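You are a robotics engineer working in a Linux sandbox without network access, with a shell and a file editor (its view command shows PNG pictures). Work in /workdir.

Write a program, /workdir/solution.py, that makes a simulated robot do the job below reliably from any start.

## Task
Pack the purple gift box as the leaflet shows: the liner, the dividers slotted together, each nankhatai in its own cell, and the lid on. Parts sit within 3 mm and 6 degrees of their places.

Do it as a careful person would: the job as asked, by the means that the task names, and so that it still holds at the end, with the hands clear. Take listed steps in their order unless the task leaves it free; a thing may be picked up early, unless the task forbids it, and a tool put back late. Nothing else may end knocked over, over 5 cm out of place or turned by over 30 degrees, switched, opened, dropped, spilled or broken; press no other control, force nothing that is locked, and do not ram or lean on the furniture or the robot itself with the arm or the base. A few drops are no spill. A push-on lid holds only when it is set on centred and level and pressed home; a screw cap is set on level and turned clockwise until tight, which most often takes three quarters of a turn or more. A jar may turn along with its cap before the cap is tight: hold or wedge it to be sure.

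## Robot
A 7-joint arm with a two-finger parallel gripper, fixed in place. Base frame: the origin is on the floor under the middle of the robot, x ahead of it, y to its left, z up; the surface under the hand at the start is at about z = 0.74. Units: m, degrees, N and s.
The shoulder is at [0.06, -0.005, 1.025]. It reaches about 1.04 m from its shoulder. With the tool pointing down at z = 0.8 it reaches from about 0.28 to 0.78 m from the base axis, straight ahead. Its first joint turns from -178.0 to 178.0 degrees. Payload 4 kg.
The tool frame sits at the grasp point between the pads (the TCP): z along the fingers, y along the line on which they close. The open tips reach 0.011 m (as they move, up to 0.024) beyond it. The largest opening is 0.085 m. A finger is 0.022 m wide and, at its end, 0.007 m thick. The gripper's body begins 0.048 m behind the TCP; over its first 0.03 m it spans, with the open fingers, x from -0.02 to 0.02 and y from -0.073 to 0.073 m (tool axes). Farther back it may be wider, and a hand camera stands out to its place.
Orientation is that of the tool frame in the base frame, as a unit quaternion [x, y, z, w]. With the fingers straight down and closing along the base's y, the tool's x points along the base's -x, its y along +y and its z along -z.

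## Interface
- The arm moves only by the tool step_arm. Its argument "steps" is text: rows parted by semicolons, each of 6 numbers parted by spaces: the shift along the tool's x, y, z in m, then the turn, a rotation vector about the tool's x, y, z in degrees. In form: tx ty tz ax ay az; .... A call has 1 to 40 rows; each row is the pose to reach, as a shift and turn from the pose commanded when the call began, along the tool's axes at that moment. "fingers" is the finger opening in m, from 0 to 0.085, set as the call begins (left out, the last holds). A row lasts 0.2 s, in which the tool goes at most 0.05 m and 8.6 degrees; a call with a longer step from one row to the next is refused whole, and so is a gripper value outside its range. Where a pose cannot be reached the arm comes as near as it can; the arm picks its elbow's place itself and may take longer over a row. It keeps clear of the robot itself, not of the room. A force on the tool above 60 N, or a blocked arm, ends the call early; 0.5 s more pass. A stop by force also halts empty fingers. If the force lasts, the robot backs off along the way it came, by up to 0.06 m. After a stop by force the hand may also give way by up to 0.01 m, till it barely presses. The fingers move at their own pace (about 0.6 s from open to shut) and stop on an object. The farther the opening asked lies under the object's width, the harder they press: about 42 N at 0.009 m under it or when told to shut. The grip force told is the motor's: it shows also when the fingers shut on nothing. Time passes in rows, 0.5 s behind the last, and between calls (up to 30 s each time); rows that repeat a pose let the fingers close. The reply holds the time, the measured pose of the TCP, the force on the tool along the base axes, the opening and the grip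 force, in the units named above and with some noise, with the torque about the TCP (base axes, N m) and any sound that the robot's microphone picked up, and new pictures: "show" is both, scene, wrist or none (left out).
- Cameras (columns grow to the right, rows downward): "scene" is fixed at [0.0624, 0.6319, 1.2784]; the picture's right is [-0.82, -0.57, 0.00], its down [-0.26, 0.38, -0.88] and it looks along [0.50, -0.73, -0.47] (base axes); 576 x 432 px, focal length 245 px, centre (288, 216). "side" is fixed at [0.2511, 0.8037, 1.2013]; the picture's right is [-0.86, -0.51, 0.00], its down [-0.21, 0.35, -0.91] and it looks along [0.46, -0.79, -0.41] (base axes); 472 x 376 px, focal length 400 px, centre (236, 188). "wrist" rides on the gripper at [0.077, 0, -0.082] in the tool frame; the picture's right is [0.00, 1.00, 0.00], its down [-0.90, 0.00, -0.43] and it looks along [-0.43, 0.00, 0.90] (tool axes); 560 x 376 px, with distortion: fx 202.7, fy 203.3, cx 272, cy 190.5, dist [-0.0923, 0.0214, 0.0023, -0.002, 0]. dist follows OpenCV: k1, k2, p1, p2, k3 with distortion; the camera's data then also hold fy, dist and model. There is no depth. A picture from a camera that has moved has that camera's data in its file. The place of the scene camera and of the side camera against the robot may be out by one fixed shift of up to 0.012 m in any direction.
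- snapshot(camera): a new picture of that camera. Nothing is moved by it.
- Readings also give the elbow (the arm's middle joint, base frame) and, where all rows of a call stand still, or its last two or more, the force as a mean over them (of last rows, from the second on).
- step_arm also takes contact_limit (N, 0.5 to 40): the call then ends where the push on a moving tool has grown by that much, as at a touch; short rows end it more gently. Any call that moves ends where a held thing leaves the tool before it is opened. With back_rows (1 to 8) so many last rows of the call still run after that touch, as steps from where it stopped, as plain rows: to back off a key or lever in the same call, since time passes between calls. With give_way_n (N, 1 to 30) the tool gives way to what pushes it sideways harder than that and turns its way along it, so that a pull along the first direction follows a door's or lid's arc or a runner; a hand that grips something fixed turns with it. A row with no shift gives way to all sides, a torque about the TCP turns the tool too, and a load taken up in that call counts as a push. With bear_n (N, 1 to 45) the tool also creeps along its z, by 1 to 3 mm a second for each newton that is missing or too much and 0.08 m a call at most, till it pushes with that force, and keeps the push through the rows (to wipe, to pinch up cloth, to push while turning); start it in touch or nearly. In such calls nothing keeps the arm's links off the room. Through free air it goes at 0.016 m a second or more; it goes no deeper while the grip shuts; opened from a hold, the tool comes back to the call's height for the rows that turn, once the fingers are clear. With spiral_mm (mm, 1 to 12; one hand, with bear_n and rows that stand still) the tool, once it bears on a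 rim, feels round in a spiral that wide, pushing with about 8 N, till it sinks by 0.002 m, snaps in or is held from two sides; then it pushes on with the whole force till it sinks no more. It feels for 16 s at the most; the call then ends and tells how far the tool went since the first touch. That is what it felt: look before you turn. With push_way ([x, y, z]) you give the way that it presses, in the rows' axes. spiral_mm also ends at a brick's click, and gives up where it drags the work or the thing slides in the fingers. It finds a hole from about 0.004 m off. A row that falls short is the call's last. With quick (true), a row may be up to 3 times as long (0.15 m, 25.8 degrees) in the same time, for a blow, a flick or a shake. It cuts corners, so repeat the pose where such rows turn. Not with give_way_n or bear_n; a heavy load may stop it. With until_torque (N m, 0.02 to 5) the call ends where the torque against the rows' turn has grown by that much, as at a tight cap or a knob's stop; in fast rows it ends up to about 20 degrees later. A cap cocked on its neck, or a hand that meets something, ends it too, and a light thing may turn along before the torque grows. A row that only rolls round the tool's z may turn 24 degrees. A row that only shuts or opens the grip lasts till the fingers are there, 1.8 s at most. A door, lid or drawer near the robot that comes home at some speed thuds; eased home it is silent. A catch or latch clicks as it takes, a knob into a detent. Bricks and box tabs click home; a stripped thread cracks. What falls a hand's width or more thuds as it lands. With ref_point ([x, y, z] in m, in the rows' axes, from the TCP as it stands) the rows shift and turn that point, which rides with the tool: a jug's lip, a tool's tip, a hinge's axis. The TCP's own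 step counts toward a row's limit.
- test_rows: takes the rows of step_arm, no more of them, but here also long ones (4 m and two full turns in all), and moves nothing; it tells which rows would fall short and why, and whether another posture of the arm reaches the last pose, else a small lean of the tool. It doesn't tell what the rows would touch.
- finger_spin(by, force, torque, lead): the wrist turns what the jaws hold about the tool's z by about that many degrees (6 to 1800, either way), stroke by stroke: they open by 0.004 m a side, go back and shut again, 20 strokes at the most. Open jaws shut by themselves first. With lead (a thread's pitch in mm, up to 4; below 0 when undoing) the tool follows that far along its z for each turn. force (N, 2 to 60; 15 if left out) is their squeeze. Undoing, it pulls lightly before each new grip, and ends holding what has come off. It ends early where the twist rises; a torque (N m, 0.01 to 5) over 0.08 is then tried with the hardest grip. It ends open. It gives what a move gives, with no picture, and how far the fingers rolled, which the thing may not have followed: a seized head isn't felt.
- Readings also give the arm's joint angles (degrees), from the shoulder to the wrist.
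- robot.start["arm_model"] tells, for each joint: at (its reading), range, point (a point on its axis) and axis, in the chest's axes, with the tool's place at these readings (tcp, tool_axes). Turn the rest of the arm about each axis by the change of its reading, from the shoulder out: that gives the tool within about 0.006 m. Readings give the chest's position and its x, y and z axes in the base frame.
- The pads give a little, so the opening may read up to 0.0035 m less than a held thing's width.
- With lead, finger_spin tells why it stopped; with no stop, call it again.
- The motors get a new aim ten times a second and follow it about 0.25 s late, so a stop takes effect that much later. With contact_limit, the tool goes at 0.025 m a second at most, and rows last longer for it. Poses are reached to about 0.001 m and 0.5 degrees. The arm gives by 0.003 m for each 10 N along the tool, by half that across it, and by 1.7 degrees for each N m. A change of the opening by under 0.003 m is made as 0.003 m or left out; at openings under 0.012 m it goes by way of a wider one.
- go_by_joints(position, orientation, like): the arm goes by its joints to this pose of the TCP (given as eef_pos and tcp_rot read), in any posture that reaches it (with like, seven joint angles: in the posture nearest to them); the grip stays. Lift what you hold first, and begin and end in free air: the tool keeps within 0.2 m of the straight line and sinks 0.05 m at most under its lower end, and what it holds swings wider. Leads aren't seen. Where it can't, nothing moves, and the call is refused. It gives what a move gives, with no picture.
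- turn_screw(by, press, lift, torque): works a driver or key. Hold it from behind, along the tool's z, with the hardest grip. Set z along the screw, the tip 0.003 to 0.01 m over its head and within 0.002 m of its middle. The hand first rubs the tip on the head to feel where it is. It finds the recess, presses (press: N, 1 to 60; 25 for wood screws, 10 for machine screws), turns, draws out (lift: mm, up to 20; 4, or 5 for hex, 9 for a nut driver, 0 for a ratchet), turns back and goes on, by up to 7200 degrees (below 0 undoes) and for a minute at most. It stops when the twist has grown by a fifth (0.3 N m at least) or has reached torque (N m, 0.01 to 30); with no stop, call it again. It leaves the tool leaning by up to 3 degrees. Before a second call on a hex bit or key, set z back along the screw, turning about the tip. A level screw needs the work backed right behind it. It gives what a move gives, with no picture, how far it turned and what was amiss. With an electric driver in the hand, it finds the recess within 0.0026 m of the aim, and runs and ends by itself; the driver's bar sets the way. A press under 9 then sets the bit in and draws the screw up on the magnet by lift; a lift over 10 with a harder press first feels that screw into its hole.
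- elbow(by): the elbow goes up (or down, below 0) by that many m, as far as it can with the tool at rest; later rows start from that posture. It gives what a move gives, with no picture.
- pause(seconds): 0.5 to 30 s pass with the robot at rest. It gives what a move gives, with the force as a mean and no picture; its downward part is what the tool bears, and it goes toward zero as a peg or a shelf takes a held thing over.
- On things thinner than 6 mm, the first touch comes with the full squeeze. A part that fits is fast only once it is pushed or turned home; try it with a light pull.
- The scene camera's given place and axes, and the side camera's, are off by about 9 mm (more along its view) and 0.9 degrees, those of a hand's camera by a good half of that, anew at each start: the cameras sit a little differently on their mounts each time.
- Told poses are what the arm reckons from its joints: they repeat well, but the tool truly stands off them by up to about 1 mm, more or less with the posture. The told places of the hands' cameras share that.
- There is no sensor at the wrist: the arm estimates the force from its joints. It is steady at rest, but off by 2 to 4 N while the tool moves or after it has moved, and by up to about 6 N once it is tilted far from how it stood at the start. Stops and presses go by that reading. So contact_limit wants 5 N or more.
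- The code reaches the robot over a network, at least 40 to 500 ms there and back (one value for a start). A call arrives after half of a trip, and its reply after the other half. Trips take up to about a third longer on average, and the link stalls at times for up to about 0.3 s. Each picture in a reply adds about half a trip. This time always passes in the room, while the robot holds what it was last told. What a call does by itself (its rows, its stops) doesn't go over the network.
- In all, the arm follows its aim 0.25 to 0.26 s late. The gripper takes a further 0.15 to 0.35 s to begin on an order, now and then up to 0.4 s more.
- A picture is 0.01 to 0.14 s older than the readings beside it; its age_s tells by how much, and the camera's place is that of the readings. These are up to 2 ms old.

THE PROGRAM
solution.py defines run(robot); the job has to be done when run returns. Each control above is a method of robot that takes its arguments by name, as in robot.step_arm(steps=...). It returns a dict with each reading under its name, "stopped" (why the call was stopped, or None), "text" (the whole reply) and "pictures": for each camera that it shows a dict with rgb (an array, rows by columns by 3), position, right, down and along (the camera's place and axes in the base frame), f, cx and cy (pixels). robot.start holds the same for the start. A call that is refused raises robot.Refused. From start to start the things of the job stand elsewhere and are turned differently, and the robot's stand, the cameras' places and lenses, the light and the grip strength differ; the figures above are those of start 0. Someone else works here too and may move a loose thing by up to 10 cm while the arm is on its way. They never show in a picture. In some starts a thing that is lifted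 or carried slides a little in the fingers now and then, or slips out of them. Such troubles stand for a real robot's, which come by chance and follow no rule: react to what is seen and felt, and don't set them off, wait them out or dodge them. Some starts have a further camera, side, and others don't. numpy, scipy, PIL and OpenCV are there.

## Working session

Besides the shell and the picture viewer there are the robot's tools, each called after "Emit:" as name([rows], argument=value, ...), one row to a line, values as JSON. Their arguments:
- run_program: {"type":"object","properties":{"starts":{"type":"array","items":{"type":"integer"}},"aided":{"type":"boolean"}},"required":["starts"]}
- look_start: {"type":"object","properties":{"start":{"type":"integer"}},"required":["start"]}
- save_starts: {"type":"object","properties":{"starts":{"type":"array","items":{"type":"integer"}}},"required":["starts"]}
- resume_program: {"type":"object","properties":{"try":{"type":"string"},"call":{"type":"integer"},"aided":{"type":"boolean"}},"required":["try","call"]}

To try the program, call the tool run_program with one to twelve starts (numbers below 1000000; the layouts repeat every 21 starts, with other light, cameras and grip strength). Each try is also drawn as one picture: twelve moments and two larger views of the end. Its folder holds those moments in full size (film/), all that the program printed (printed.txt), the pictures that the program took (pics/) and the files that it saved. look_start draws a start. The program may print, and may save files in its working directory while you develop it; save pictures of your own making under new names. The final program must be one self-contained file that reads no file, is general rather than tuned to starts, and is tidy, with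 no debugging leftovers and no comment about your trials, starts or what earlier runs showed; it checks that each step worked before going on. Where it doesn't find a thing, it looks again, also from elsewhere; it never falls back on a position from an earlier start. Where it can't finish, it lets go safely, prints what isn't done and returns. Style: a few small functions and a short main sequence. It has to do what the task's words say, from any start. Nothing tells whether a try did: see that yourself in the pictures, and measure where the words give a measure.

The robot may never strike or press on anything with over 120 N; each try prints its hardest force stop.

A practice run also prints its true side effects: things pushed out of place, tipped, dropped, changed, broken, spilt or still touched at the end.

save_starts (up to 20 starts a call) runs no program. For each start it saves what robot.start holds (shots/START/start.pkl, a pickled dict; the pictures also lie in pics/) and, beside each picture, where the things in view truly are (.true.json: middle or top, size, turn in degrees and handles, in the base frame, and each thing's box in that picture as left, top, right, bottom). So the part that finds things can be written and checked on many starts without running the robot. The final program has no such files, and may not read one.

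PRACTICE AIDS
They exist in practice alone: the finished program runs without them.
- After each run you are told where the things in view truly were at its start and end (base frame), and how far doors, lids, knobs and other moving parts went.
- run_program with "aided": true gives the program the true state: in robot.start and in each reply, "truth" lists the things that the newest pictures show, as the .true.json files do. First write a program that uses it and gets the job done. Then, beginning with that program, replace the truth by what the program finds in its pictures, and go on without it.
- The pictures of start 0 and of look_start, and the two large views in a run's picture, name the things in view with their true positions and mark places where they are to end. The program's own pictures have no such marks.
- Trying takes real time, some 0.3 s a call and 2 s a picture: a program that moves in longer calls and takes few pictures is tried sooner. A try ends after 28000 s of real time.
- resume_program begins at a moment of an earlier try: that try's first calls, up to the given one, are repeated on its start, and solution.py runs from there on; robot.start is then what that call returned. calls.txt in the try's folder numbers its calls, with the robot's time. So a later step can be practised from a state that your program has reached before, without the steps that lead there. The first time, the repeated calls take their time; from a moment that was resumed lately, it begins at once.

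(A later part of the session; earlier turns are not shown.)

Emit:
run_program(starts=[189,190,191,192,193,194,195,196,197,198,199,200])

```text
start 189: the program ran to its end; ended at 718 s after 354 calls; force stops 0; side effects: none; picture: runs/043_start189/film.png
truly, at the start (base frame, m): gift box middle [0.728, -0.001, 0.748], turned -86.0 degrees; gold liner middle [0.55, -0.29, 0.752], turned -87.0 degrees; long divider middle [0.608, -0.007, 0.755], turned -90.0 degrees; long divider middle [0.582, -0.007, 0.755], turned -90.0 degrees; short divider middle [0.556, -0.007, 0.755], turned -90.0 degrees; short divider middle [0.53, -0.007, 0.755], turned -90.0 degrees; short divider middle [0.504, -0.006, 0.755], turned -90.0 degrees; pistachio nankhatai middle [0.98, 0.366, 0.754], turned 56.0 degrees; pistachio nankhatai middle [0.677, 0.327, 0.758], turned 120.0 degrees; pistachio nankhatai middle [0.761, 0.335, 0.758], turned -176.0 degrees; pistachio nankhatai middle [0.639, 0.432, 0.754], turned -171.0 degrees; rose nankhatai middle [0.584, 0.26, 0.758], turned -90.0 degrees; rose nankhatai middle [0.652, 0.26, 0.758], turned -90.0 degrees; rose nankhatai middle [0.728, 0.173, 0.758], turned -35.0 degrees; rose nankhatai middle [0.889, 0.313, 0.754], turned -59.0 degrees; cocoa nankhatai middle [0.58, 0.334, 0.758], turned 20.0 degrees
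truly, at the end (base frame, m): gift box middle [0.729, -0.001, 0.748], turned -85.0 degrees; gold liner middle [0.729, -0.001, 0.756], turned -85.0 degrees; long divider middle [0.755, 0.001, 0.753], turned -85.0 degrees; long divider middle [0.703, -0.004, 0.753], turned -85.0 degrees; short divider middle [0.729, -0.002, 0.753], turned 5.0 degrees; short divider middle [0.733, -0.053, 0.753], turned 5.0 degrees; short divider middle [0.725, 0.05, 0.753], turned 5.0 degrees; pistachio nankhatai middle [0.775, 0.083, 0.758], turned 83.0 degrees; pistachio nankhatai middle [0.683, -0.083, 0.758], turned 82.0 degrees; pistachio nankhatai middle [0.787, -0.074, 0.758], turned 118.0 degrees; pistachio nankhatai middle [0.67, 0.072, 0.758], turned 155.0 degrees; rose nankhatai middle [0.736, -0.079, 0.758], turned -128.0 degrees; rose nankhatai middle [0.723, 0.077, 0.758], turned -109.0 degrees; rose nankhatai middle [0.783, -0.022, 0.758], turned -46.0 degrees; rose nankhatai middle [0.675, 0.02, 0.758], turned -29.0 degrees; cocoa nankhatai middle [0.727, 0.025, 0.758], turned -51.0 degrees

start 190: the program ran to its end; ended at 634 s after 333 calls; force stops 0; side effects: none; picture: runs/043_start190/film.png
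truly, at the start (base frame, m): gift box middle [0.742, -0.01, 0.748], turned -81.0 degrees; gold liner middle [0.576, -0.283, 0.752], turned -89.0 degrees; long divider middle [0.606, 0.002, 0.755], turned -90.0 degrees; long divider middle [0.58, 0.002, 0.755], turned -90.0 degrees; short divider middle [0.554, 0.002, 0.755], turned -90.0 degrees; short divider middle [0.528, 0.002, 0.755], turned -90.0 degrees; short divider middle [0.502, 0.002, 0.755], turned -90.0 degrees; pistachio nankhatai middle [0.588, 0.302, 0.758], turned 26.0 degrees; pistachio nankhatai middle [0.652, 0.33, 0.758], turned -90.0 degrees; pistachio nankhatai middle [0.635, 0.454, 0.754], turned -15.0 degrees; pistachio nankhatai middle [0.783, 0.317, 0.758], turned 29.0 degrees; rose nankhatai middle [0.488, 0.28, 0.754], turned 90.0 degrees; rose nankhatai middle [0.652, 0.26, 0.758], turned -90.0 degrees; rose nankhatai middle [0.756, 0.245, 0.758], turned -3.0 degrees; rose nankhatai middle [0.562, 0.402, 0.754], turned 148.0 degrees; cocoa nankhatai middle [0.509, 0.189, 0.754], turned 163.0 degrees
truly, at the end (base frame, m): gift box middle [0.743, -0.01, 0.748], turned -81.0 degrees; gold liner middle [0.743, -0.01, 0.756], turned -81.0 degrees; long divider middle [0.768, -0.005, 0.753], turned 99.0 degrees; long divider middle [0.717, -0.013, 0.753], turned 99.0 degrees; short divider middle [0.742, -0.01, 0.753], turned -171.0 degrees; short divider middle [0.75, -0.061, 0.753], turned -171.0 degrees; short divider middle [0.735, 0.042, 0.753], turned -171.0 degrees; pistachio nankhatai middle [0.703, -0.095, 0.758], turned -11.0 degrees; pistachio nankhatai middle [0.68, 0.06, 0.758], turned -113.0 degrees; pistachio nankhatai middle [0.807, -0.079, 0.758], turned -92.0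 degrees; pistachio nankhatai middle [0.783, 0.077, 0.758], turned 60.0 degrees; rose nankhatai middle [0.687, 0.008, 0.758], turned 65.0 degrees; rose nankhatai middle [0.731, 0.068, 0.758], turned -106.0 degrees; rose nankhatai middle [0.798, -0.027, 0.758], turned -44.0 degrees; rose nankhatai middle [0.754, -0.087, 0.758], turned 100.0 degrees; cocoa nankhatai middle [0.695, -0.043, 0.758], turned 150.0 degrees

start 191: the program ran to its end; ended at 970 s after 396 calls; force stops 0; side effects: none; picture: runs/043_start191/film.png
truly, at the start (base frame, m): gift box middle [0.634, 0.21, 0.748], turned -47.0 degrees; gold liner middle [0.724, -0.12, 0.752], turned -41.0 degrees; long divider middle [0.517, 0.126, 0.755], turned -46.0 degrees; long divider middle [0.498, 0.108, 0.755], turned -46.0 degrees; short divider middle [0.479, 0.09, 0.755], turned -46.0 degrees; short divider middle [0.461, 0.072, 0.755], turned -46.0 degrees; short divider middle [0.442, 0.053, 0.755], turned -46.0 degrees; pistachio nankhatai middle [0.243, 0.466, 0.754], turned -84.0 degrees; pistachio nankhatai middle [0.499, 0.525, 0.754], turned -54.0 degrees; pistachio nankhatai middle [0.28, 0.311, 0.758], turned 81.0 degrees; pistachio nankhatai middle [0.546, 0.369, 0.758], turned -10.0 degrees; rose nankhatai middle [0.335, 0.279, 0.758], turned -45.0 degrees; rose nankhatai middle [0.383, 0.327, 0.758], turned -45.0 degrees; rose nankhatai middle [0.473, 0.415, 0.758], turned -170.0 degrees; rose nankhatai middle [0.356, 0.397, 0.758], turned 3.0 degrees; cocoa nankhatai middle [0.26, 0.21, 0.754], turned -155.0 degrees
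truly, at the end (base frame, m): gift box middle [0.634, 0.21, 0.748], turned -48.0 degrees; gold liner middle [0.633, 0.209, 0.756], turned -48.0 degrees; long divider middle [0.653, 0.226, 0.753], turned -48.0 degrees; long divider middle [0.614, 0.191, 0.753], turned -48.0 degrees; short divider middle [0.633, 0.209, 0.753], turned 42.0 degrees; short divider middle [0.668, 0.17, 0.753], turned 42.0 degrees; short divider middle [0.598, 0.247, 0.753], turned 42.0 degrees; pistachio nankhatai middle [0.542, 0.232, 0.758], turned -122.0 degrees; pistachio nankhatai middle [0.62, 0.303, 0.758], turned -73.0 degrees; pistachio nankhatai middle [0.648, 0.117, 0.758], turned 68.0 degrees; pistachio nankhatai middle [0.725, 0.187, 0.758], turned -35.0 degrees; rose nankhatai middle [0.577, 0.193, 0.758], turned -47.0 degrees; rose nankhatai middle [0.686, 0.151, 0.758], turned -138.0 degrees; rose nankhatai middle [0.473, 0.415, 0.758], turned -170.0 degrees; rose nankhatai middle [0.581, 0.267, 0.758], turned -12.0 degrees; cocoa nankhatai middle [0.26, 0.21, 0.754], turned -155.0 degrees

start 192: the program ran to its end; ended at 595 s after 249 calls; force stops 0; side effects: none; picture: runs/043_start192/film.png
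truly, at the start (base frame, m): gift box middle [0.745, -0.102, 0.748], turned -89.0 degrees; gold liner middle [0.579, -0.353, 0.752], turned -86.0 degrees; long divider middle [0.603, -0.113, 0.755], turned -92.0 degrees; long divider middle [0.577, -0.112, 0.755], turned -92.0 degrees; short divider middle [0.551, -0.112, 0.755], turned -92.0 degrees; short divider middle [0.525, -0.111, 0.755], turned -92.0 degrees; short divider middle [0.499, -0.11, 0.755], turned -92.0 degrees; pistachio nankhatai middle [0.492, 0.069, 0.754], turned -171.0 degrees; pistachio nankhatai middle [0.672, 0.222, 0.758], turned -177.0 degrees; pistachio nankhatai middle [0.58, 0.339, 0.754], turned -95.0 degrees; pistachio nankhatai middle [0.976, 0.25, 0.754], turned -68.0 degrees; rose nankhatai middle [0.674, 0.379, 0.754], turned -37.0 degrees; rose nankhatai middle [0.652, 0.16, 0.758], turned -90.0 degrees; rose nankhatai middle [0.72, 0.099, 0.758], turned -74.0 degrees; rose nankhatai middle [0.788, 0.16, 0.758], turned -90.0 degrees; cocoa nankhatai middle [0.501, 0.136, 0.754], turned 177.0 degrees
truly, at the end (base frame, m): gift box middle [0.745, -0.102, 0.748], turned -89.0 degrees; gold liner middle [0.744, -0.103, 0.756], turned -89.0 degrees; long divider middle [0.771, -0.102, 0.753], turned -89.0 degrees; long divider middle [0.718, -0.104, 0.753], turned -89.0 degrees; short divider middle [0.745, -0.103, 0.753], turned 1.0 degrees; short divider middle [0.745, -0.155, 0.753], turned 2.0 degrees; short divider middle [0.743, -0.051, 0.753], turned 1.0 degrees; pistachio nankhatai middle [0.695, -0.182, 0.758], turned 152.0 degrees; pistachio nankhatai middle [0.692, -0.027, 0.786], turned 170.0 degrees; pistachio nankhatai middle [0.691, -0.026, 0.758], turned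 -125.0 degrees; pistachio nankhatai middle [0.691, -0.025, 0.814], turned -122.0 degrees; rose nankhatai middle [0.674, 0.379, 0.754], turned -37.0 degrees; rose nankhatai middle [0.652, 0.16, 0.758], turned -90.0 degrees; rose nankhatai middle [0.72, 0.099, 0.758], turned -74.0 degrees; rose nankhatai middle [0.788, 0.16, 0.758], turned -90.0 degrees; cocoa nankhatai middle [0.501, 0.136, 0.754], turned 177.0 degrees

start 193: the program ran to its end; ended at 661 s after 352 calls; force stops 0; side effects: none; picture: runs/043_start193/film.png
truly, at the start (base frame, m): gift box middle [0.647, -0.092, 0.748], turned -95.0 degrees; gold liner middle [0.455, -0.398, 0.752], turned -88.0 degrees; long divider middle [0.503, -0.093, 0.755], turned -89.0 degrees; long divider middle [0.477, -0.093, 0.755], turned -89.0 degrees; short divider middle [0.451, -0.093, 0.755], turned -89.0 degrees; short divider middle [0.425, -0.094, 0.755], turned -89.0 degrees; short divider middle [0.399, -0.094, 0.755], turned -89.0 degrees; pistachio nankhatai middle [0.388, 0.09, 0.754], turned -96.0 degrees; pistachio nankhatai middle [0.491, 0.192, 0.758], turned -67.0 degrees; pistachio nankhatai middle [0.474, 0.292, 0.754], turned -31.0 degrees; pistachio nankhatai middle [0.675, 0.237, 0.758], turned -76.0 degrees; rose nankhatai middle [0.415, 0.194, 0.754], turned 169.0 degrees; rose nankhatai middle [0.552, 0.16, 0.758], turned -90.0 degrees; rose nankhatai middle [0.54, 0.36, 0.754], turned 99.0 degrees; rose nankhatai middle [0.877, 0.29, 0.754], turned -49.0 degrees; cocoa nankhatai middle [0.48, 0.11, 0.758], turned -4.0 degrees
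truly, at the end (base frame, m): gift box middle [0.647, -0.092, 0.748], turned -96.0 degrees; gold liner middle [0.647, -0.091, 0.756], turned -96.0 degrees; long divider middle [0.673, -0.094, 0.753], turned -96.0 degrees; long divider middle [0.622, -0.088, 0.753], turned -96.0 degrees; short divider middle [0.648, -0.091, 0.753], turned -6.0 degrees; short divider middle [0.642, -0.143, 0.753], turned -6.0 degrees; short divider middle [0.653, -0.039, 0.753], turned -6.0 degrees; pistachio nankhatai middle [0.588, -0.164, 0.758], turned -133.0 degrees; pistachio nankhatai middle [0.604, -0.008, 0.758], turned -99.0 degrees; pistachio nankhatai middle [0.692, -0.175, 0.758], turned -88.0 degrees; pistachio nankhatai middle [0.707, -0.019, 0.758], turned -105.0 degrees; rose nankhatai middle [0.599, -0.061, 0.758], turned 135.0 degrees; rose nankhatai middle [0.64, -0.169, 0.758], turned -129.0 degrees; rose nankhatai middle [0.656, -0.014, 0.758], turned 54.0 degrees; rose nankhatai middle [0.697, -0.123, 0.758], turned -90.0 degrees; cocoa nankhatai middle [0.593, -0.112, 0.758], turned -24.0 degrees

start 194: the program ran to its end; ended at 714 s after 348 calls; force stops 0; side effects: none; picture: runs/043_start194/film.png
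truly, at the start (base frame, m): gift box middle [0.702, -0.114, 0.748], turned -86.0 degrees; gold liner middle [0.507, -0.356, 0.752], turned -86.0 degrees; long divider middle [0.556, -0.098, 0.755], turned -90.0 degrees; long divider middle [0.53, -0.098, 0.755], turned -90.0 degrees; short divider middle [0.504, -0.098, 0.755], turned -90.0 degrees; short divider middle [0.478, -0.098, 0.755], turned -90.0 degrees; short divider middle [0.452, -0.098, 0.755], turned -90.0 degrees; pistachio nankhatai middle [0.434, 0.166, 0.754], turned -154.0 degrees; pistachio nankhatai middle [0.606, 0.072, 0.758], turned 66.0 degrees; pistachio nankhatai middle [0.644, 0.227, 0.758], turned -114.0 degrees; pistachio nankhatai middle [0.748, 0.108, 0.758], turned 71.0 degrees; rose nankhatai middle [0.917, 0.191, 0.754], turned -18.0 degrees; rose nankhatai middle [0.602, 0.16, 0.758], turned -90.0 degrees; rose nankhatai middle [0.53, 0.222, 0.758], turned 71.0 degrees; rose nankhatai middle [0.436, 0.08, 0.754], turned 88.0 degrees; cocoa nankhatai middle [0.534, 0.09, 0.758], turned -90.0 degrees
truly, at the end (base frame, m): gift box middle [0.703, -0.114, 0.748], turned -86.0 degrees; gold liner middle [0.703, -0.114, 0.756], turned -86.0 degrees; long divider middle [0.729, -0.112, 0.753], turned -86.0 degrees; long divider middle [0.677, -0.116, 0.753], turned -86.0 degrees; short divider middle [0.702, -0.114, 0.753], turned 4.0 degrees; short divider middle [0.706, -0.166, 0.753], turned 4.0 degrees; short divider middle [0.699, -0.062, 0.753], turned 4.0 degrees; pistachio nankhatai middle [0.656, -0.196, 0.758], turned 171.0 degrees; pistachio nankhatai middle [0.646, -0.04, 0.758], turned 60.0 degrees; pistachio nankhatai middle [0.76, -0.188, 0.758], turned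 -161.0 degrees; pistachio nankhatai middle [0.749, -0.033, 0.758], turned 36.0 degrees; rose nankhatai middle [0.697, -0.037, 0.758], turned -47.0 degrees; rose nankhatai middle [0.708, -0.192, 0.758], turned 169.0 degrees; rose nankhatai middle [0.757, -0.137, 0.758], turned 49.0 degrees; rose nankhatai middle [0.649, -0.092, 0.758], turned 81.0 degrees; cocoa nankhatai middle [0.653, -0.144, 0.758], turned -98.0 degrees

start 195: the program ran to its end; ended at 792 s after 388 calls; force stops 0; side effects: none; picture: runs/043_start195/film.png
truly, at the start (base frame, m): gift box middle [0.689, -0.064, 0.748], turned -100.0 degrees; gold liner middle [0.52, -0.328, 0.752], turned -82.0 degrees; long divider middle [0.554, -0.031, 0.755], turned -89.0 degrees; long divider middle [0.528, -0.032, 0.755], turned -89.0 degrees; short divider middle [0.502, -0.032, 0.755], turned -89.0 degrees; short divider middle [0.476, -0.033, 0.755], turned -89.0 degrees; short divider middle [0.45, -0.033, 0.755], turned -89.0 degrees; pistachio nankhatai middle [0.596, 0.42, 0.754], turned 90.0 degrees; pistachio nankhatai middle [0.43, 0.189, 0.754], turned -116.0 degrees; pistachio nankhatai middle [0.635, 0.275, 0.758], turned 71.0 degrees; pistachio nankhatai middle [0.926, 0.267, 0.754], turned 113.0 degrees; rose nankhatai middle [0.52, 0.172, 0.758], turned 6.0 degrees; rose nankhatai middle [0.602, 0.21, 0.758], turned -90.0 degrees; rose nankhatai middle [0.67, 0.21, 0.758], turned -90.0 degrees; rose nankhatai middle [0.456, 0.323, 0.754], turned -133.0 degrees; cocoa nankhatai middle [0.74, 0.251, 0.758], turned 12.0 degrees
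truly, at the end (base frame, m): gift box middle [0.687, -0.064, 0.748], turned -100.0 degrees; gold liner middle [0.687, -0.064, 0.756], turned -100.0 degrees; long divider middle [0.712, -0.068, 0.753], turned 80.0 degrees; long divider middle [0.661, -0.059, 0.753], turned 80.0 degrees; short divider middle [0.686, -0.064, 0.753], turned -10.0 degrees; short divider middle [0.677, -0.116, 0.753], turned -10.0 degrees; short divider middle [0.695, -0.012, 0.753], turned -10.0 degrees; pistachio nankhatai middle [0.723, -0.149, 0.758], turned 44.0 degrees; pistachio nankhatai middle [0.622, -0.131, 0.758], turned -155.0 degrees; pistachio nankhatai middle [0.649, 0.022, 0.758], turned 49.0 degrees; pistachio nankhatai middle [0.751, 0.003, 0.758], turned 170.0 degrees; rose nankhatai middle [0.639, -0.029, 0.758], turned -24.0 degrees; rose nankhatai middle [0.7, 0.013, 0.758], turned -151.0 degrees; rose nankhatai middle [0.733, -0.098, 0.758], turned -119.0 degrees; rose nankhatai middle [0.674, -0.14, 0.758], turned 178.0 degrees; cocoa nankhatai middle [0.742, -0.047, 0.758], turned -21.0 degrees

start 196: the program ran to its end; ended at 840 s after 384 calls; force stops 0; side effects: none; picture: runs/043_start196/film.png
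truly, at the start (base frame, m): gift box middle [0.632, -0.064, 0.748], turned -92.0 degrees; gold liner middle [0.483, -0.337, 0.752], turned -94.0 degrees; long divider middle [0.509, -0.068, 0.755], turned -87.0 degrees; long divider middle [0.483, -0.07, 0.755], turned -87.0 degrees; short divider middle [0.457, -0.071, 0.755], turned -87.0 degrees; short divider middle [0.431, -0.072, 0.755], turned -87.0 degrees; short divider middle [0.405, -0.074, 0.755], turned -87.0 degrees; pistachio nankhatai middle [0.545, 0.369, 0.754], turned -90.0 degrees; pistachio nankhatai middle [0.614, 0.28, 0.758], turned -179.0 degrees; pistachio nankhatai middle [0.892, 0.351, 0.754], turned -147.0 degrees; pistachio nankhatai middle [0.564, 0.466, 0.754], turned -132.0 degrees; rose nankhatai middle [0.389, 0.285, 0.754], turned -50.0 degrees; rose nankhatai middle [0.552, 0.21, 0.758], turned -90.0 degrees; rose nankhatai middle [0.49, 0.219, 0.758], turned 177.0 degrees; rose nankhatai middle [0.679, 0.234, 0.758], turned 28.0 degrees; cocoa nankhatai middle [0.494, 0.147, 0.758], turned -96.0 degrees
truly, at the end (base frame, m): gift box middle [0.634, -0.064, 0.748], turned -92.0 degrees; gold liner middle [0.633, -0.065, 0.756], turned -92.0 degrees; long divider middle [0.66, -0.065, 0.753], turned -92.0 degrees; long divider middle [0.608, -0.063, 0.753], turned -92.0 degrees; short divider middle [0.634, -0.065, 0.753], turned -2.0 degrees; short divider middle [0.632, -0.116, 0.753], turned -2.0 degrees; short divider middle [0.636, -0.012, 0.753], turned -3.0 degrees; pistachio nankhatai middle [0.579, -0.14, 0.758], turned -143.0 degrees; pistachio nankhatai middle [0.586, 0.016, 0.758], turned 150.0 degrees; pistachio nankhatai middle [0.689, 0.011, 0.758],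 turned -127.0 degrees; pistachio nankhatai middle [0.682, -0.145, 0.758], turned 169.0 degrees; rose nankhatai middle [0.389, 0.285, 0.754], turned -50.0 degrees; rose nankhatai middle [0.63, -0.142, 0.758], turned -128.0 degrees; rose nankhatai middle [0.583, -0.036, 0.758], turned 145.0 degrees; rose nankhatai middle [0.638, 0.013, 0.758], turned 6.0 degrees; cocoa nankhatai middle [0.494, 0.147, 0.758], turned -96.0 degrees

start 197: the program ran to its end; ended at 689 s after 331 calls; force stops 0; side effects: none; picture: runs/043_start197/film.png
truly, at the start (base frame, m): gift box middle [0.691, -0.154, 0.748], turned -83.0 degrees; gold liner middle [0.513, -0.448, 0.752], turned -87.0 degrees; long divider middle [0.552, -0.144, 0.755], turned -87.0 degrees; long divider middle [0.526, -0.145, 0.755], turned -87.0 degrees; short divider middle [0.501, -0.147, 0.755], turned -87.0 degrees; short divider middle [0.475, -0.148, 0.755], turned -87.0 degrees; short divider middle [0.449, -0.15, 0.755], turned -87.0 degrees; pistachio nankhatai middle [0.534, 0.18, 0.758], turned -90.0 degrees; pistachio nankhatai middle [0.618, 0.323, 0.754], turned 177.0 degrees; pistachio nankhatai middle [0.555, 0.032, 0.758], turned -40.0 degrees; pistachio nankhatai middle [0.738, 0.18, 0.758], turned -90.0 degrees; rose nankhatai middle [0.448, 0.012, 0.754], turned -72.0 degrees; rose nankhatai middle [0.602, 0.11, 0.758], turned -90.0 degrees; rose nankhatai middle [0.908, 0.255, 0.754], turned 3.0 degrees; rose nankhatai middle [0.669, 0.186, 0.758], turned 51.0 degrees; cocoa nankhatai middle [0.54, 0.29, 0.754], turned -19.0 degrees
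truly, at the end (base frame, m): gift box middle [0.69, -0.154, 0.748], turned -83.0 degrees; gold liner middle [0.69, -0.154, 0.756], turned -83.0 degrees; long divider middle [0.716, -0.15, 0.753], turned -83.0 degrees; long divider middle [0.664, -0.157, 0.753], turned -83.0 degrees; short divider middle [0.69, -0.153, 0.753], turned 7.0 degrees; short divider middle [0.696, -0.205, 0.753], turned 7.0 degrees; short divider middle [0.684, -0.102, 0.753], turned 7.0 degrees; pistachio nankhatai middle [0.63, -0.082, 0.758], turned -119.0 degrees; pistachio nankhatai middle [0.75, -0.225, 0.758], turned 123.0 degrees; pistachio nankhatai middle [0.648, -0.238, 0.758], turned -68.0 degrees; pistachio nankhatai middle [0.733, -0.071, 0.758], turned -111.0 degrees; rose nankhatai middle [0.636, -0.134, 0.758], turned -68.0 degrees; rose nankhatai middle [0.699, -0.232, 0.758], turned 176.0 degrees; rose nankhatai middle [0.745, -0.174, 0.758], turned -21.0 degrees; rose nankhatai middle [0.681, -0.076, 0.758], turned 25.0 degrees; cocoa nankhatai middle [0.694, -0.181, 0.758], turned -89.0 degrees

start 198: the program ran to its end; ended at 754 s after 391 calls; force stops 0; side effects: none; picture: runs/043_start198/film.png
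truly, at the start (base frame, m): gift box middle [0.621, 0.487, 0.748], turned 3.0 degrees; gold liner middle [0.869, 0.323, 0.752], turned 5.0 degrees; long divider middle [0.613, 0.353, 0.755], turned -5.0 degrees; long divider middle [0.61, 0.327, 0.755], turned -5.0 degrees; short divider middle [0.608, 0.301, 0.755], turned -5.0 degrees; short divider middle [0.606, 0.275, 0.755], turned -5.0 degrees; short divider middle [0.604, 0.249, 0.755], turned -5.0 degrees; pistachio nankhatai middle [0.245, 0.252, 0.754], turned -133.0 degrees; pistachio nankhatai middle [0.23, 0.673, 0.754], turned 73.0 degrees; pistachio nankhatai middle [0.312, 0.268, 0.754], turned -179.0 degrees; pistachio nankhatai middle [0.064, 0.417, 0.754], turned -168.0 degrees; rose nankhatai middle [0.34, 0.334, 0.758], turned 0.0 degrees; rose nankhatai middle [0.34, 0.402, 0.758], turned 0.0 degrees; rose nankhatai middle [0.41, 0.475, 0.758], turned 136.0 degrees; rose nankhatai middle [0.186, 0.426, 0.754], turned 94.0 degrees; cocoa nankhatai middle [0.26, 0.495, 0.758], turned 70.0 degrees
truly, at the end (base frame, m): gift box middle [0.621, 0.487, 0.748], turned 3.0 degrees; gold liner middle [0.622, 0.488, 0.756], turned 3.0 degrees; long divider middle [0.623, 0.462, 0.753], turned 3.0 degrees; long divider middle [0.62, 0.514, 0.753], turned 3.0 degrees; short divider middle [0.621, 0.488, 0.753], turned 93.0 degrees; short divider middle [0.57, 0.485, 0.753], turned 93.0 degrees; short divider middle [0.673, 0.491, 0.753], turned 93.0 degrees; pistachio nankhatai middle [0.541, 0.537, 0.758], turned -140.0 degrees; pistachio nankhatai middle [0.546, 0.432, 0.758], turned 45.0 degrees; pistachio nankhatai middle [0.696, 0.544, 0.758], turned 132.0 degrees; pistachio nankhatai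 middle [0.702, 0.44, 0.758], turned 134.0 degrees; rose nankhatai middle [0.645, 0.542, 0.758], turned 12.0 degrees; rose nankhatai middle [0.7, 0.493, 0.758], turned -24.0 degrees; rose nankhatai middle [0.598, 0.435, 0.758], turned -166.0 degrees; rose nankhatai middle [0.544, 0.484, 0.758], turned 39.0 degrees; cocoa nankhatai middle [0.647, 0.491, 0.758], turned 50.0 degrees

start 199: the program ran to its end; ended at 595 s after 323 calls; force stops 0; side effects: none; picture: runs/043_start199/film.png
truly, at the start (base frame, m): gift box middle [0.706, -0.083, 0.748], turned -89.0 degrees; gold liner middle [0.52, -0.361, 0.752], turned -90.0 degrees; long divider middle [0.553, -0.081, 0.755], turned -91.0 degrees; long divider middle [0.527, -0.081, 0.755], turned -91.0 degrees; short divider middle [0.501, -0.08, 0.755], turned -91.0 degrees; short divider middle [0.475, -0.08, 0.755], turned -91.0 degrees; short divider middle [0.449, -0.079, 0.755], turned -91.0 degrees; pistachio nankhatai middle [0.534, 0.23, 0.758], turned -90.0 degrees; pistachio nankhatai middle [0.602, 0.23, 0.758], turned -90.0 degrees; pistachio nankhatai middle [0.67, 0.23, 0.758], turned -90.0 degrees; pistachio nankhatai middle [0.738, 0.23, 0.758], turned -90.0 degrees; rose nankhatai middle [0.528, 0.122, 0.758], turned -102.0 degrees; rose nankhatai middle [0.602, 0.16, 0.758], turned -90.0 degrees; rose nankhatai middle [0.447, 0.265, 0.754], turned -133.0 degrees; rose nankhatai middle [0.737, 0.101, 0.758], turned -42.0 degrees; cocoa nankhatai middle [0.595, 0.395, 0.754], turned -98.0 degrees
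truly, at the end (base frame, m): gift box middle [0.706, -0.083, 0.748], turned -89.0 degrees; gold liner middle [0.706, -0.083, 0.756], turned -89.0 degrees; long divider middle [0.732, -0.082, 0.753], turned -89.0 degrees; long divider middle [0.679, -0.083, 0.753], turned -89.0 degrees; short divider middle [0.706, -0.083, 0.753], turned 1.0 degrees; short divider middle [0.707, -0.134, 0.753], turned 1.0 degrees; short divider middle [0.704, -0.031, 0.753], turned 1.0 degrees; pistachio nankhatai middle [0.655, -0.162, 0.758], turned -131.0 degrees; pistachio nankhatai middle [0.653, -0.006, 0.758], turned -113.0 degrees; pistachio nankhatai middle [0.759, -0.16, 0.758], turned -154.0 degrees; pistachio nankhatai middle [0.757, -0.003, 0.758], turned -108.0 degrees; rose nankhatai middle [0.707, -0.161, 0.758], turned -132.0 degrees; rose nankhatai middle [0.705, -0.005, 0.758], turned -104.0 degrees; rose nankhatai middle [0.653, -0.058, 0.758], turned -168.0 degrees; rose nankhatai middle [0.759, -0.108, 0.758], turned -52.0 degrees; cocoa nankhatai middle [0.706, -0.057, 0.758], turned -179.0 degrees

start 200: the program ran to its end; ended at 617 s after 321 calls; force stops 0; side effects: none; picture: runs/043_start200/film.png
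truly, at the start (base frame, m): gift box middle [0.744, -0.145, 0.748], turned -90.0 degrees; gold liner middle [0.573, -0.434, 0.752], turned -92.0 degrees; long divider middle [0.605, -0.158, 0.755], turned -82.0 degrees; long divider middle [0.579, -0.161, 0.755], turned -82.0 degrees; short divider middle [0.553, -0.165, 0.755], turned -82.0 degrees; short divider middle [0.527, -0.169, 0.755], turned -82.0 degrees; short divider middle [0.502, -0.172, 0.755], turned -82.0 degrees; pistachio nankhatai middle [0.643, 0.295, 0.754], turned -71.0 degrees; pistachio nankhatai middle [0.575, 0.042, 0.758], turned -175.0 degrees; pistachio nankhatai middle [0.981, 0.194, 0.754], turned 159.0 degrees; pistachio nankhatai middle [0.745, 0.182, 0.758], turned 93.0 degrees; rose nankhatai middle [0.492, 0.033, 0.754], turned -100.0 degrees; rose nankhatai middle [0.652, 0.11, 0.758], turned -90.0 degrees; rose nankhatai middle [0.72, 0.11, 0.758], turned -90.0 degrees; rose nankhatai middle [0.587, 0.134, 0.758], turned -79.0 degrees; cocoa nankhatai middle [0.49, 0.143, 0.754], turned 56.0 degrees
truly, at the end (base frame, m): gift box middle [0.744, -0.144, 0.748], turned -90.0 degrees; gold liner middle [0.744, -0.145, 0.756], turned -90.0 degrees; long divider middle [0.77, -0.145, 0.753], turned -90.0 degrees; long divider middle [0.718, -0.144, 0.753], turned -90.0 degrees; short divider middle [0.744, -0.145, 0.753], turned 0.0 degrees; short divider middle [0.744, -0.197, 0.753], turned 0.0 degrees; short divider middle [0.745, -0.093, 0.753], turned 0.0 degrees; pistachio nankhatai middle [0.693, -0.066, 0.758], turned -102.0 degrees; pistachio nankhatai middle [0.692, -0.223, 0.758], turned 164.0 degrees; pistachio nankhatai middle [0.797, -0.067, 0.758], turned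 -170.0 degrees; pistachio nankhatai middle [0.796, -0.223, 0.758], turned 35.0 degrees; rose nankhatai middle [0.692, -0.118, 0.758], turned -117.0 degrees; rose nankhatai middle [0.745, -0.067, 0.758], turned -102.0 degrees; rose nankhatai middle [0.796, -0.171, 0.758], turned -133.0 degrees; rose nankhatai middle [0.745, -0.223, 0.758], turned -111.0 degrees; cocoa nankhatai middle [0.691, -0.171, 0.758], turned 35.0 degrees
```

```bash
cd /workdir && python3 dev/an.py 043 | cut -c1-150; grep -l "Stopped\|CRASH\|Not done" runs/043*/notes.txt; OMP_NUM_THREADS=1 python3 dev/land2.py 43 | cut -c1-150
```

```text
##### 043_start189
[10] == liner
[12] take liner 0.00 [ 0. -0. 0.] [ 0.551 -0.29 0.74 ] 92.84725507249911
[12] TROUBLE liner: it is no longer where it was
[16] track liner 1.00 [ -9.859 -84.055 0. ] -0.16 0.0
[17] NOT DONE
[165] == pistachio nankhatai in row 3, column 4
[166] plan [inf]
[334] == lid
[341] held 1.00 [-0.002 -0.047 -1.394] [0.212 0.071 3.795]
[352] true? 1.00 [-0.569 -1.277 0.839] [-0.104 0.15 0.096]
##### 043_start190
[314] == lid
[319] held 0.59 [-0.554 0.037 0. ] [ 0. -0. 0.046]
[327] STOP stopped in row 10: the force on the tool changed by as much as was asked [0.9, -1.6, 0.9] [ 1.271 -0.257 2.833]
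[331] true? 1.00 [-0.152 -1.53 0.624] [-0.023 -0.099 0.23 ]
##### 043_start191
[27] == long divider
[33] STOP stopped in row 4: the held thing left the tool [1.8, 0.9, 0.3] [ 0.112 -0.011 -0.423]
[33] TROUBLE long divider: it slipped out of the fingers
[37] placed 0.05 [2.494 2.327 1.064]
[37] NOT DONE
[72] == long divider
[83] STOP stopped in row 10: the force on the tool changed by as much as was asked [2.1, 1.0, 1.6] [ 0.453 0.349 11.24 ]
[84] STOP stopped in row 3: the force on the tool changed by as much as was asked [1.4, 0.2, 2.3] [ 0.453 0.449 11.34 ]
[84] TROUBLE long divider: it does not go in
[92] placed 0.10 [7.898 8.194 3.229]
[92] NOT DONE
[266] == rose nankhatai in row 3, column 2
[278] TROUBLE rose nankhatai in row 3, column 2: no rose nankhatai is to be seen
[282] landed 0.37388942 False
[282] NOT DONE
[294] TROUBLE rose nankhatai in row 3, column 2: no rose nankhatai is to be seen
[298] landed 0.37817943 False
[298] NOT DONE
[310] TROUBLE rose nankhatai in row 3, column 2: no rose nankhatai is to be seen
[314] landed 0.332185 False
[314] NOT DONE
[326] TROUBLE rose nankhatai in row 3, column 2: no rose nankhatai is to be seen
[330] landed 0.37972403 False
[330] NOT DONE
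[342] TROUBLE rose nankhatai in row 3, column 2: no rose nankhatai is to be seen
[346] landed 0.3666584 False
[346] NOT DONE
[358] TROUBLE rose nankhatai in row 3, column 2: no rose nankhatai is to be seen
[362] landed 0.37779137 False
[362] NOT DONE
[374] TROUBLE rose nankhatai in row 3, column 2: no rose nankhatai is to be seen
[378] landed 0.3202708 False
[378] NOT DONE
[390] TROUBLE rose nankhatai in row 3, column 2: no rose nankhatai is to be seen
[394] landed 0.38499668 False
[394] NOT DONE
[394] Stopped, as the rose nankhatai in row 3, column 2 did not work. Not done: rose nankhatai in row 3, column 2; cocoa nankhatai in row 1, column 2;
##### 043_start192
[121] == pistachio nankhatai in row 1, column 4
[135] landed 0.5970284 False
[135] NOT DONE
[150] landed 0.30417237 False
[150] NOT DONE
[160] in hand 0.6898256 [ 4.555 -0.488 6.756] 0.0405 0.4
[167] landed 0.24985012 False
[167] NOT DONE
[179] TROUBLE pistachio nankhatai in row 1, column 4: no pistachio nankhatai is to be seen
[183] landed 0.27269518 False
[183] NOT DONE
[195] TROUBLE pistachio nankhatai in row 1, column 4: no pistachio nankhatai is to be seen
[199] landed 0.24439321 False
[199] NOT DONE
[211] TROUBLE pistachio nankhatai in row 1, column 4: no pistachio nankhatai is to be seen
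[215] landed 0.26559407 False
[215] NOT DONE
[227] TROUBLE pistachio nankhatai in row 1, column 4: no pistachio nankhatai is to be seen
[231] landed 0.24723609 False
[231] NOT DONE
[243] TROUBLE pistachio nankhatai in row 1, column 4: no pistachio nankhatai is to be seen
[247] landed 0.27618733 False
[247] NOT DONE
[247] Stopped, as the pistachio nankhatai in row 1, column 4 did not work. Not done: pistachio nankhatai in row 1, column 4; pistachio nankhatai in ro
##### 043_start193
[42] == long divider
[47] held 1.00 [-0.101 1.439 0. ] [-0. -0. 0.274]
[55] STOP stopped in row 9: the force on the tool changed by as much as was asked [-1.2, -0.2, 2.2] [ 0.695 -0.433 11.536]
[56] STOP stopped in row 4: the force on the tool changed by as much as was asked [-1.3, 1.0, 1.3] [ 0.295 -0.233 11.536]
[56] TROUBLE long divider: it does not go in
[64] placed 0.07 [4.531 6.39 0.013]
[64] NOT DONE
##### 043_start194
[120] == pistachio nankhatai in row 1, column 4
[128] in hand 0.24537008 False 0.0412 0.0
[128] TROUBLE pistachio nankhatai in row 1, column 4: it does not sit in the fingers as it should
[132] landed 0.29260808 False
[132] NOT DONE
[332] == lid
[346] true? 1.00 [-0.18 -1.262 0.846] [-0.034 0.087 -0.001]
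##### 043_start195
[25] == long divider
[38] TROUBLE long divider: it does not go in
[46] track liner 1.00 [-2.1 -0.009 0. ] 0.01 0.0
[46] placed 0.01 [6.498 1.055 1.89 ]
[46] NOT DONE
[81] == short divider
[87] STOP stopped in row 4: the held thing left the tool [-2.4, 3.1, 1.0] [-0.062 0.021 -0.269]
[87] TROUBLE short divider: it slipped out of the fingers
[91] placed 0.00 [0.279 0.051 0.803]
[91] NOT DONE
[262] == rose nankhatai in row 2, column 4
[264] again 0.33914644 False
[264] TROUBLE rose nankhatai in row 2, column 4: it is no longer where it was
[268] landed 0.31353796 False
[268] NOT DONE
[269] NOTE gone from [0.602 0.212 0.744]
##### 043_start196
[70] == short divider
[85] STOP stopped in row 9: the force on the tool changed by as much as was asked [0.1, 0.3, 0.1] [ 0.568 -0.298 15.687]
[86] STOP stopped in row 4: the force on the tool changed by as much as was asked [3.0, 0.5, 0.2] [ 0.668 0.302 11.687]
[86] TROUBLE short divider: it does not go in
[89] STOP stopped in row 6: the force on the tool changed by as much as was asked [0.6, -0.3, -0.1] [ 0.989 -1.306 7.1 ]
[90] STOP stopped in row 3: the force on the tool changed by as much as was asked [-0.1, 1.2, 0.5] [ 1.189 -1.506 3.5 ]
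[95] placed 0.00 [0.178 4.775 0.003]
[95] NOT DONE
[213] == rose nankhatai in row 2, column 1
[215] again 0.3695548 False
[215] TROUBLE rose nankhatai in row 2, column 1: it is no longer where it was
[219] landed 0.3112424 False
[219] NOT DONE
[220] NOTE gone from [0.552 0.21 0.744]
[254] == rose nankhatai in row 3, column 2
[266] TROUBLE rose nankhatai in row 3, column 2: no rose nankhatai is to be seen
[270] landed 0.33278987 False
[270] NOT DONE
[282] TROUBLE rose nankhatai in row 3, column 2: no rose nankhatai is to be seen
[286] landed 0.47478947 False
[286] NOT DONE
[298] TROUBLE rose nankhatai in row 3, column 2: no rose nankhatai is to be seen
[302] landed 0.35025913 False
[302] NOT DONE
[314] TROUBLE rose nankhatai in row 3, column 2: no rose nankhatai is to be seen
[318] landed 0.40080678 False
[318] NOT DONE
[330] TROUBLE rose nankhatai in row 3, column 2: no rose nankhatai is to be seen
[334] landed 0.43694484 False
[334] NOT DONE
[346] TROUBLE rose nankhatai in row 3, column 2: no rose nankhatai is to be seen
[350] landed 0.39496174 False
[350] NOT DONE
[362] TROUBLE rose nankhatai in row 3, column 2: no rose nankhatai is to be seen
[366] landed 0.4018656 False
[366] NOT DONE
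[378] TROUBLE rose nankhatai in row 3, column 2: no rose nankhatai is to be seen
[382] landed 0.36715576 False
[382] NOT DONE
[382] Stopped, as the rose nankhatai in row 3, column 2 did not work. Not done: rose nankhatai in row 3, column 2; cocoa nankhatai in row 1, column 2;
##### 043_start197
[10] == liner
[15] held 0.51 [-0.335 0.653 0. ] [-0. 0. -0.082]
[24] == long divider
[38] STOP stopped in row 11: the force on the tool changed by as much as was asked [0.1, 0.7, 0.2] [ 0.351 -0.272 10.373]
[314] == lid
[325] STOP stopped in row 10: the force on the tool changed by as much as was asked [1.5, 1.0, 1.3] [0.863 0.082 3.113]
[329] true? 1.00 [ 0.094 -1.427 0.461] [ 0.134 -0.113 -0.165]
##### 043_start198
[84] == short divider
[91] held 1.00 [ 0. -0.048 -2.474] [ 0. -0. -0.125]
[100] == short divider
[107] STOP stopped in row 4: the held thing left the tool [0.5, 1.3, -1.2] [ -44.645 -184.83 29. ]
[107] TROUBLE short divider: it slipped out of the fingers
[111] placed 0.00 [4.424 0.5 1.754]
[111] NOT DONE
[282] == rose nankhatai in row 3, column 2
[284] again 0.32560408 False
[284] TROUBLE rose nankhatai in row 3, column 2: it is no longer where it was
[288] landed 0.34095827 False
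[288] NOT DONE
[289] NOTE gone from [0.411 0.475 0.744]
[372] == lid
[373] track lid 1.00 [-27.266 -3.711 0. ] 0.23 0.0
[379] track liner 0.40 [0.756 0.314 0. ] -0.23 0.0
##### 043_start199
[306] == lid
[321] true? 1.00 [ 1.393 -1.232 1.008] [ 0.048 -0.032 -0.129]
##### 043_start200
[45] == long divider
[52] held 1.00 [ 0. -0.036 -2.007] [ 0. -0. 0.066]
runs/043_start191/notes.txt
runs/043_start192/notes.txt
runs/043_start196/notes.txt
123
mean [ 0.012  0.286  0.218  0.058 -0.094 -0.01  11.662  5.293 41.416] 
sd [ 0.1    0.25   0.508  0.454  0.333  0.276  2.026 12.719  0.238]
landing pct [0.559 1.106 1.507 1.952]
corr 0.05873006901011759 0.5623495138976294 0.4389413459947688
[-0.   0.4  2.  -0.  -0.  -0.1 12.1 60.  40.8] 043_start189 195 202 pist 3, column 4
```

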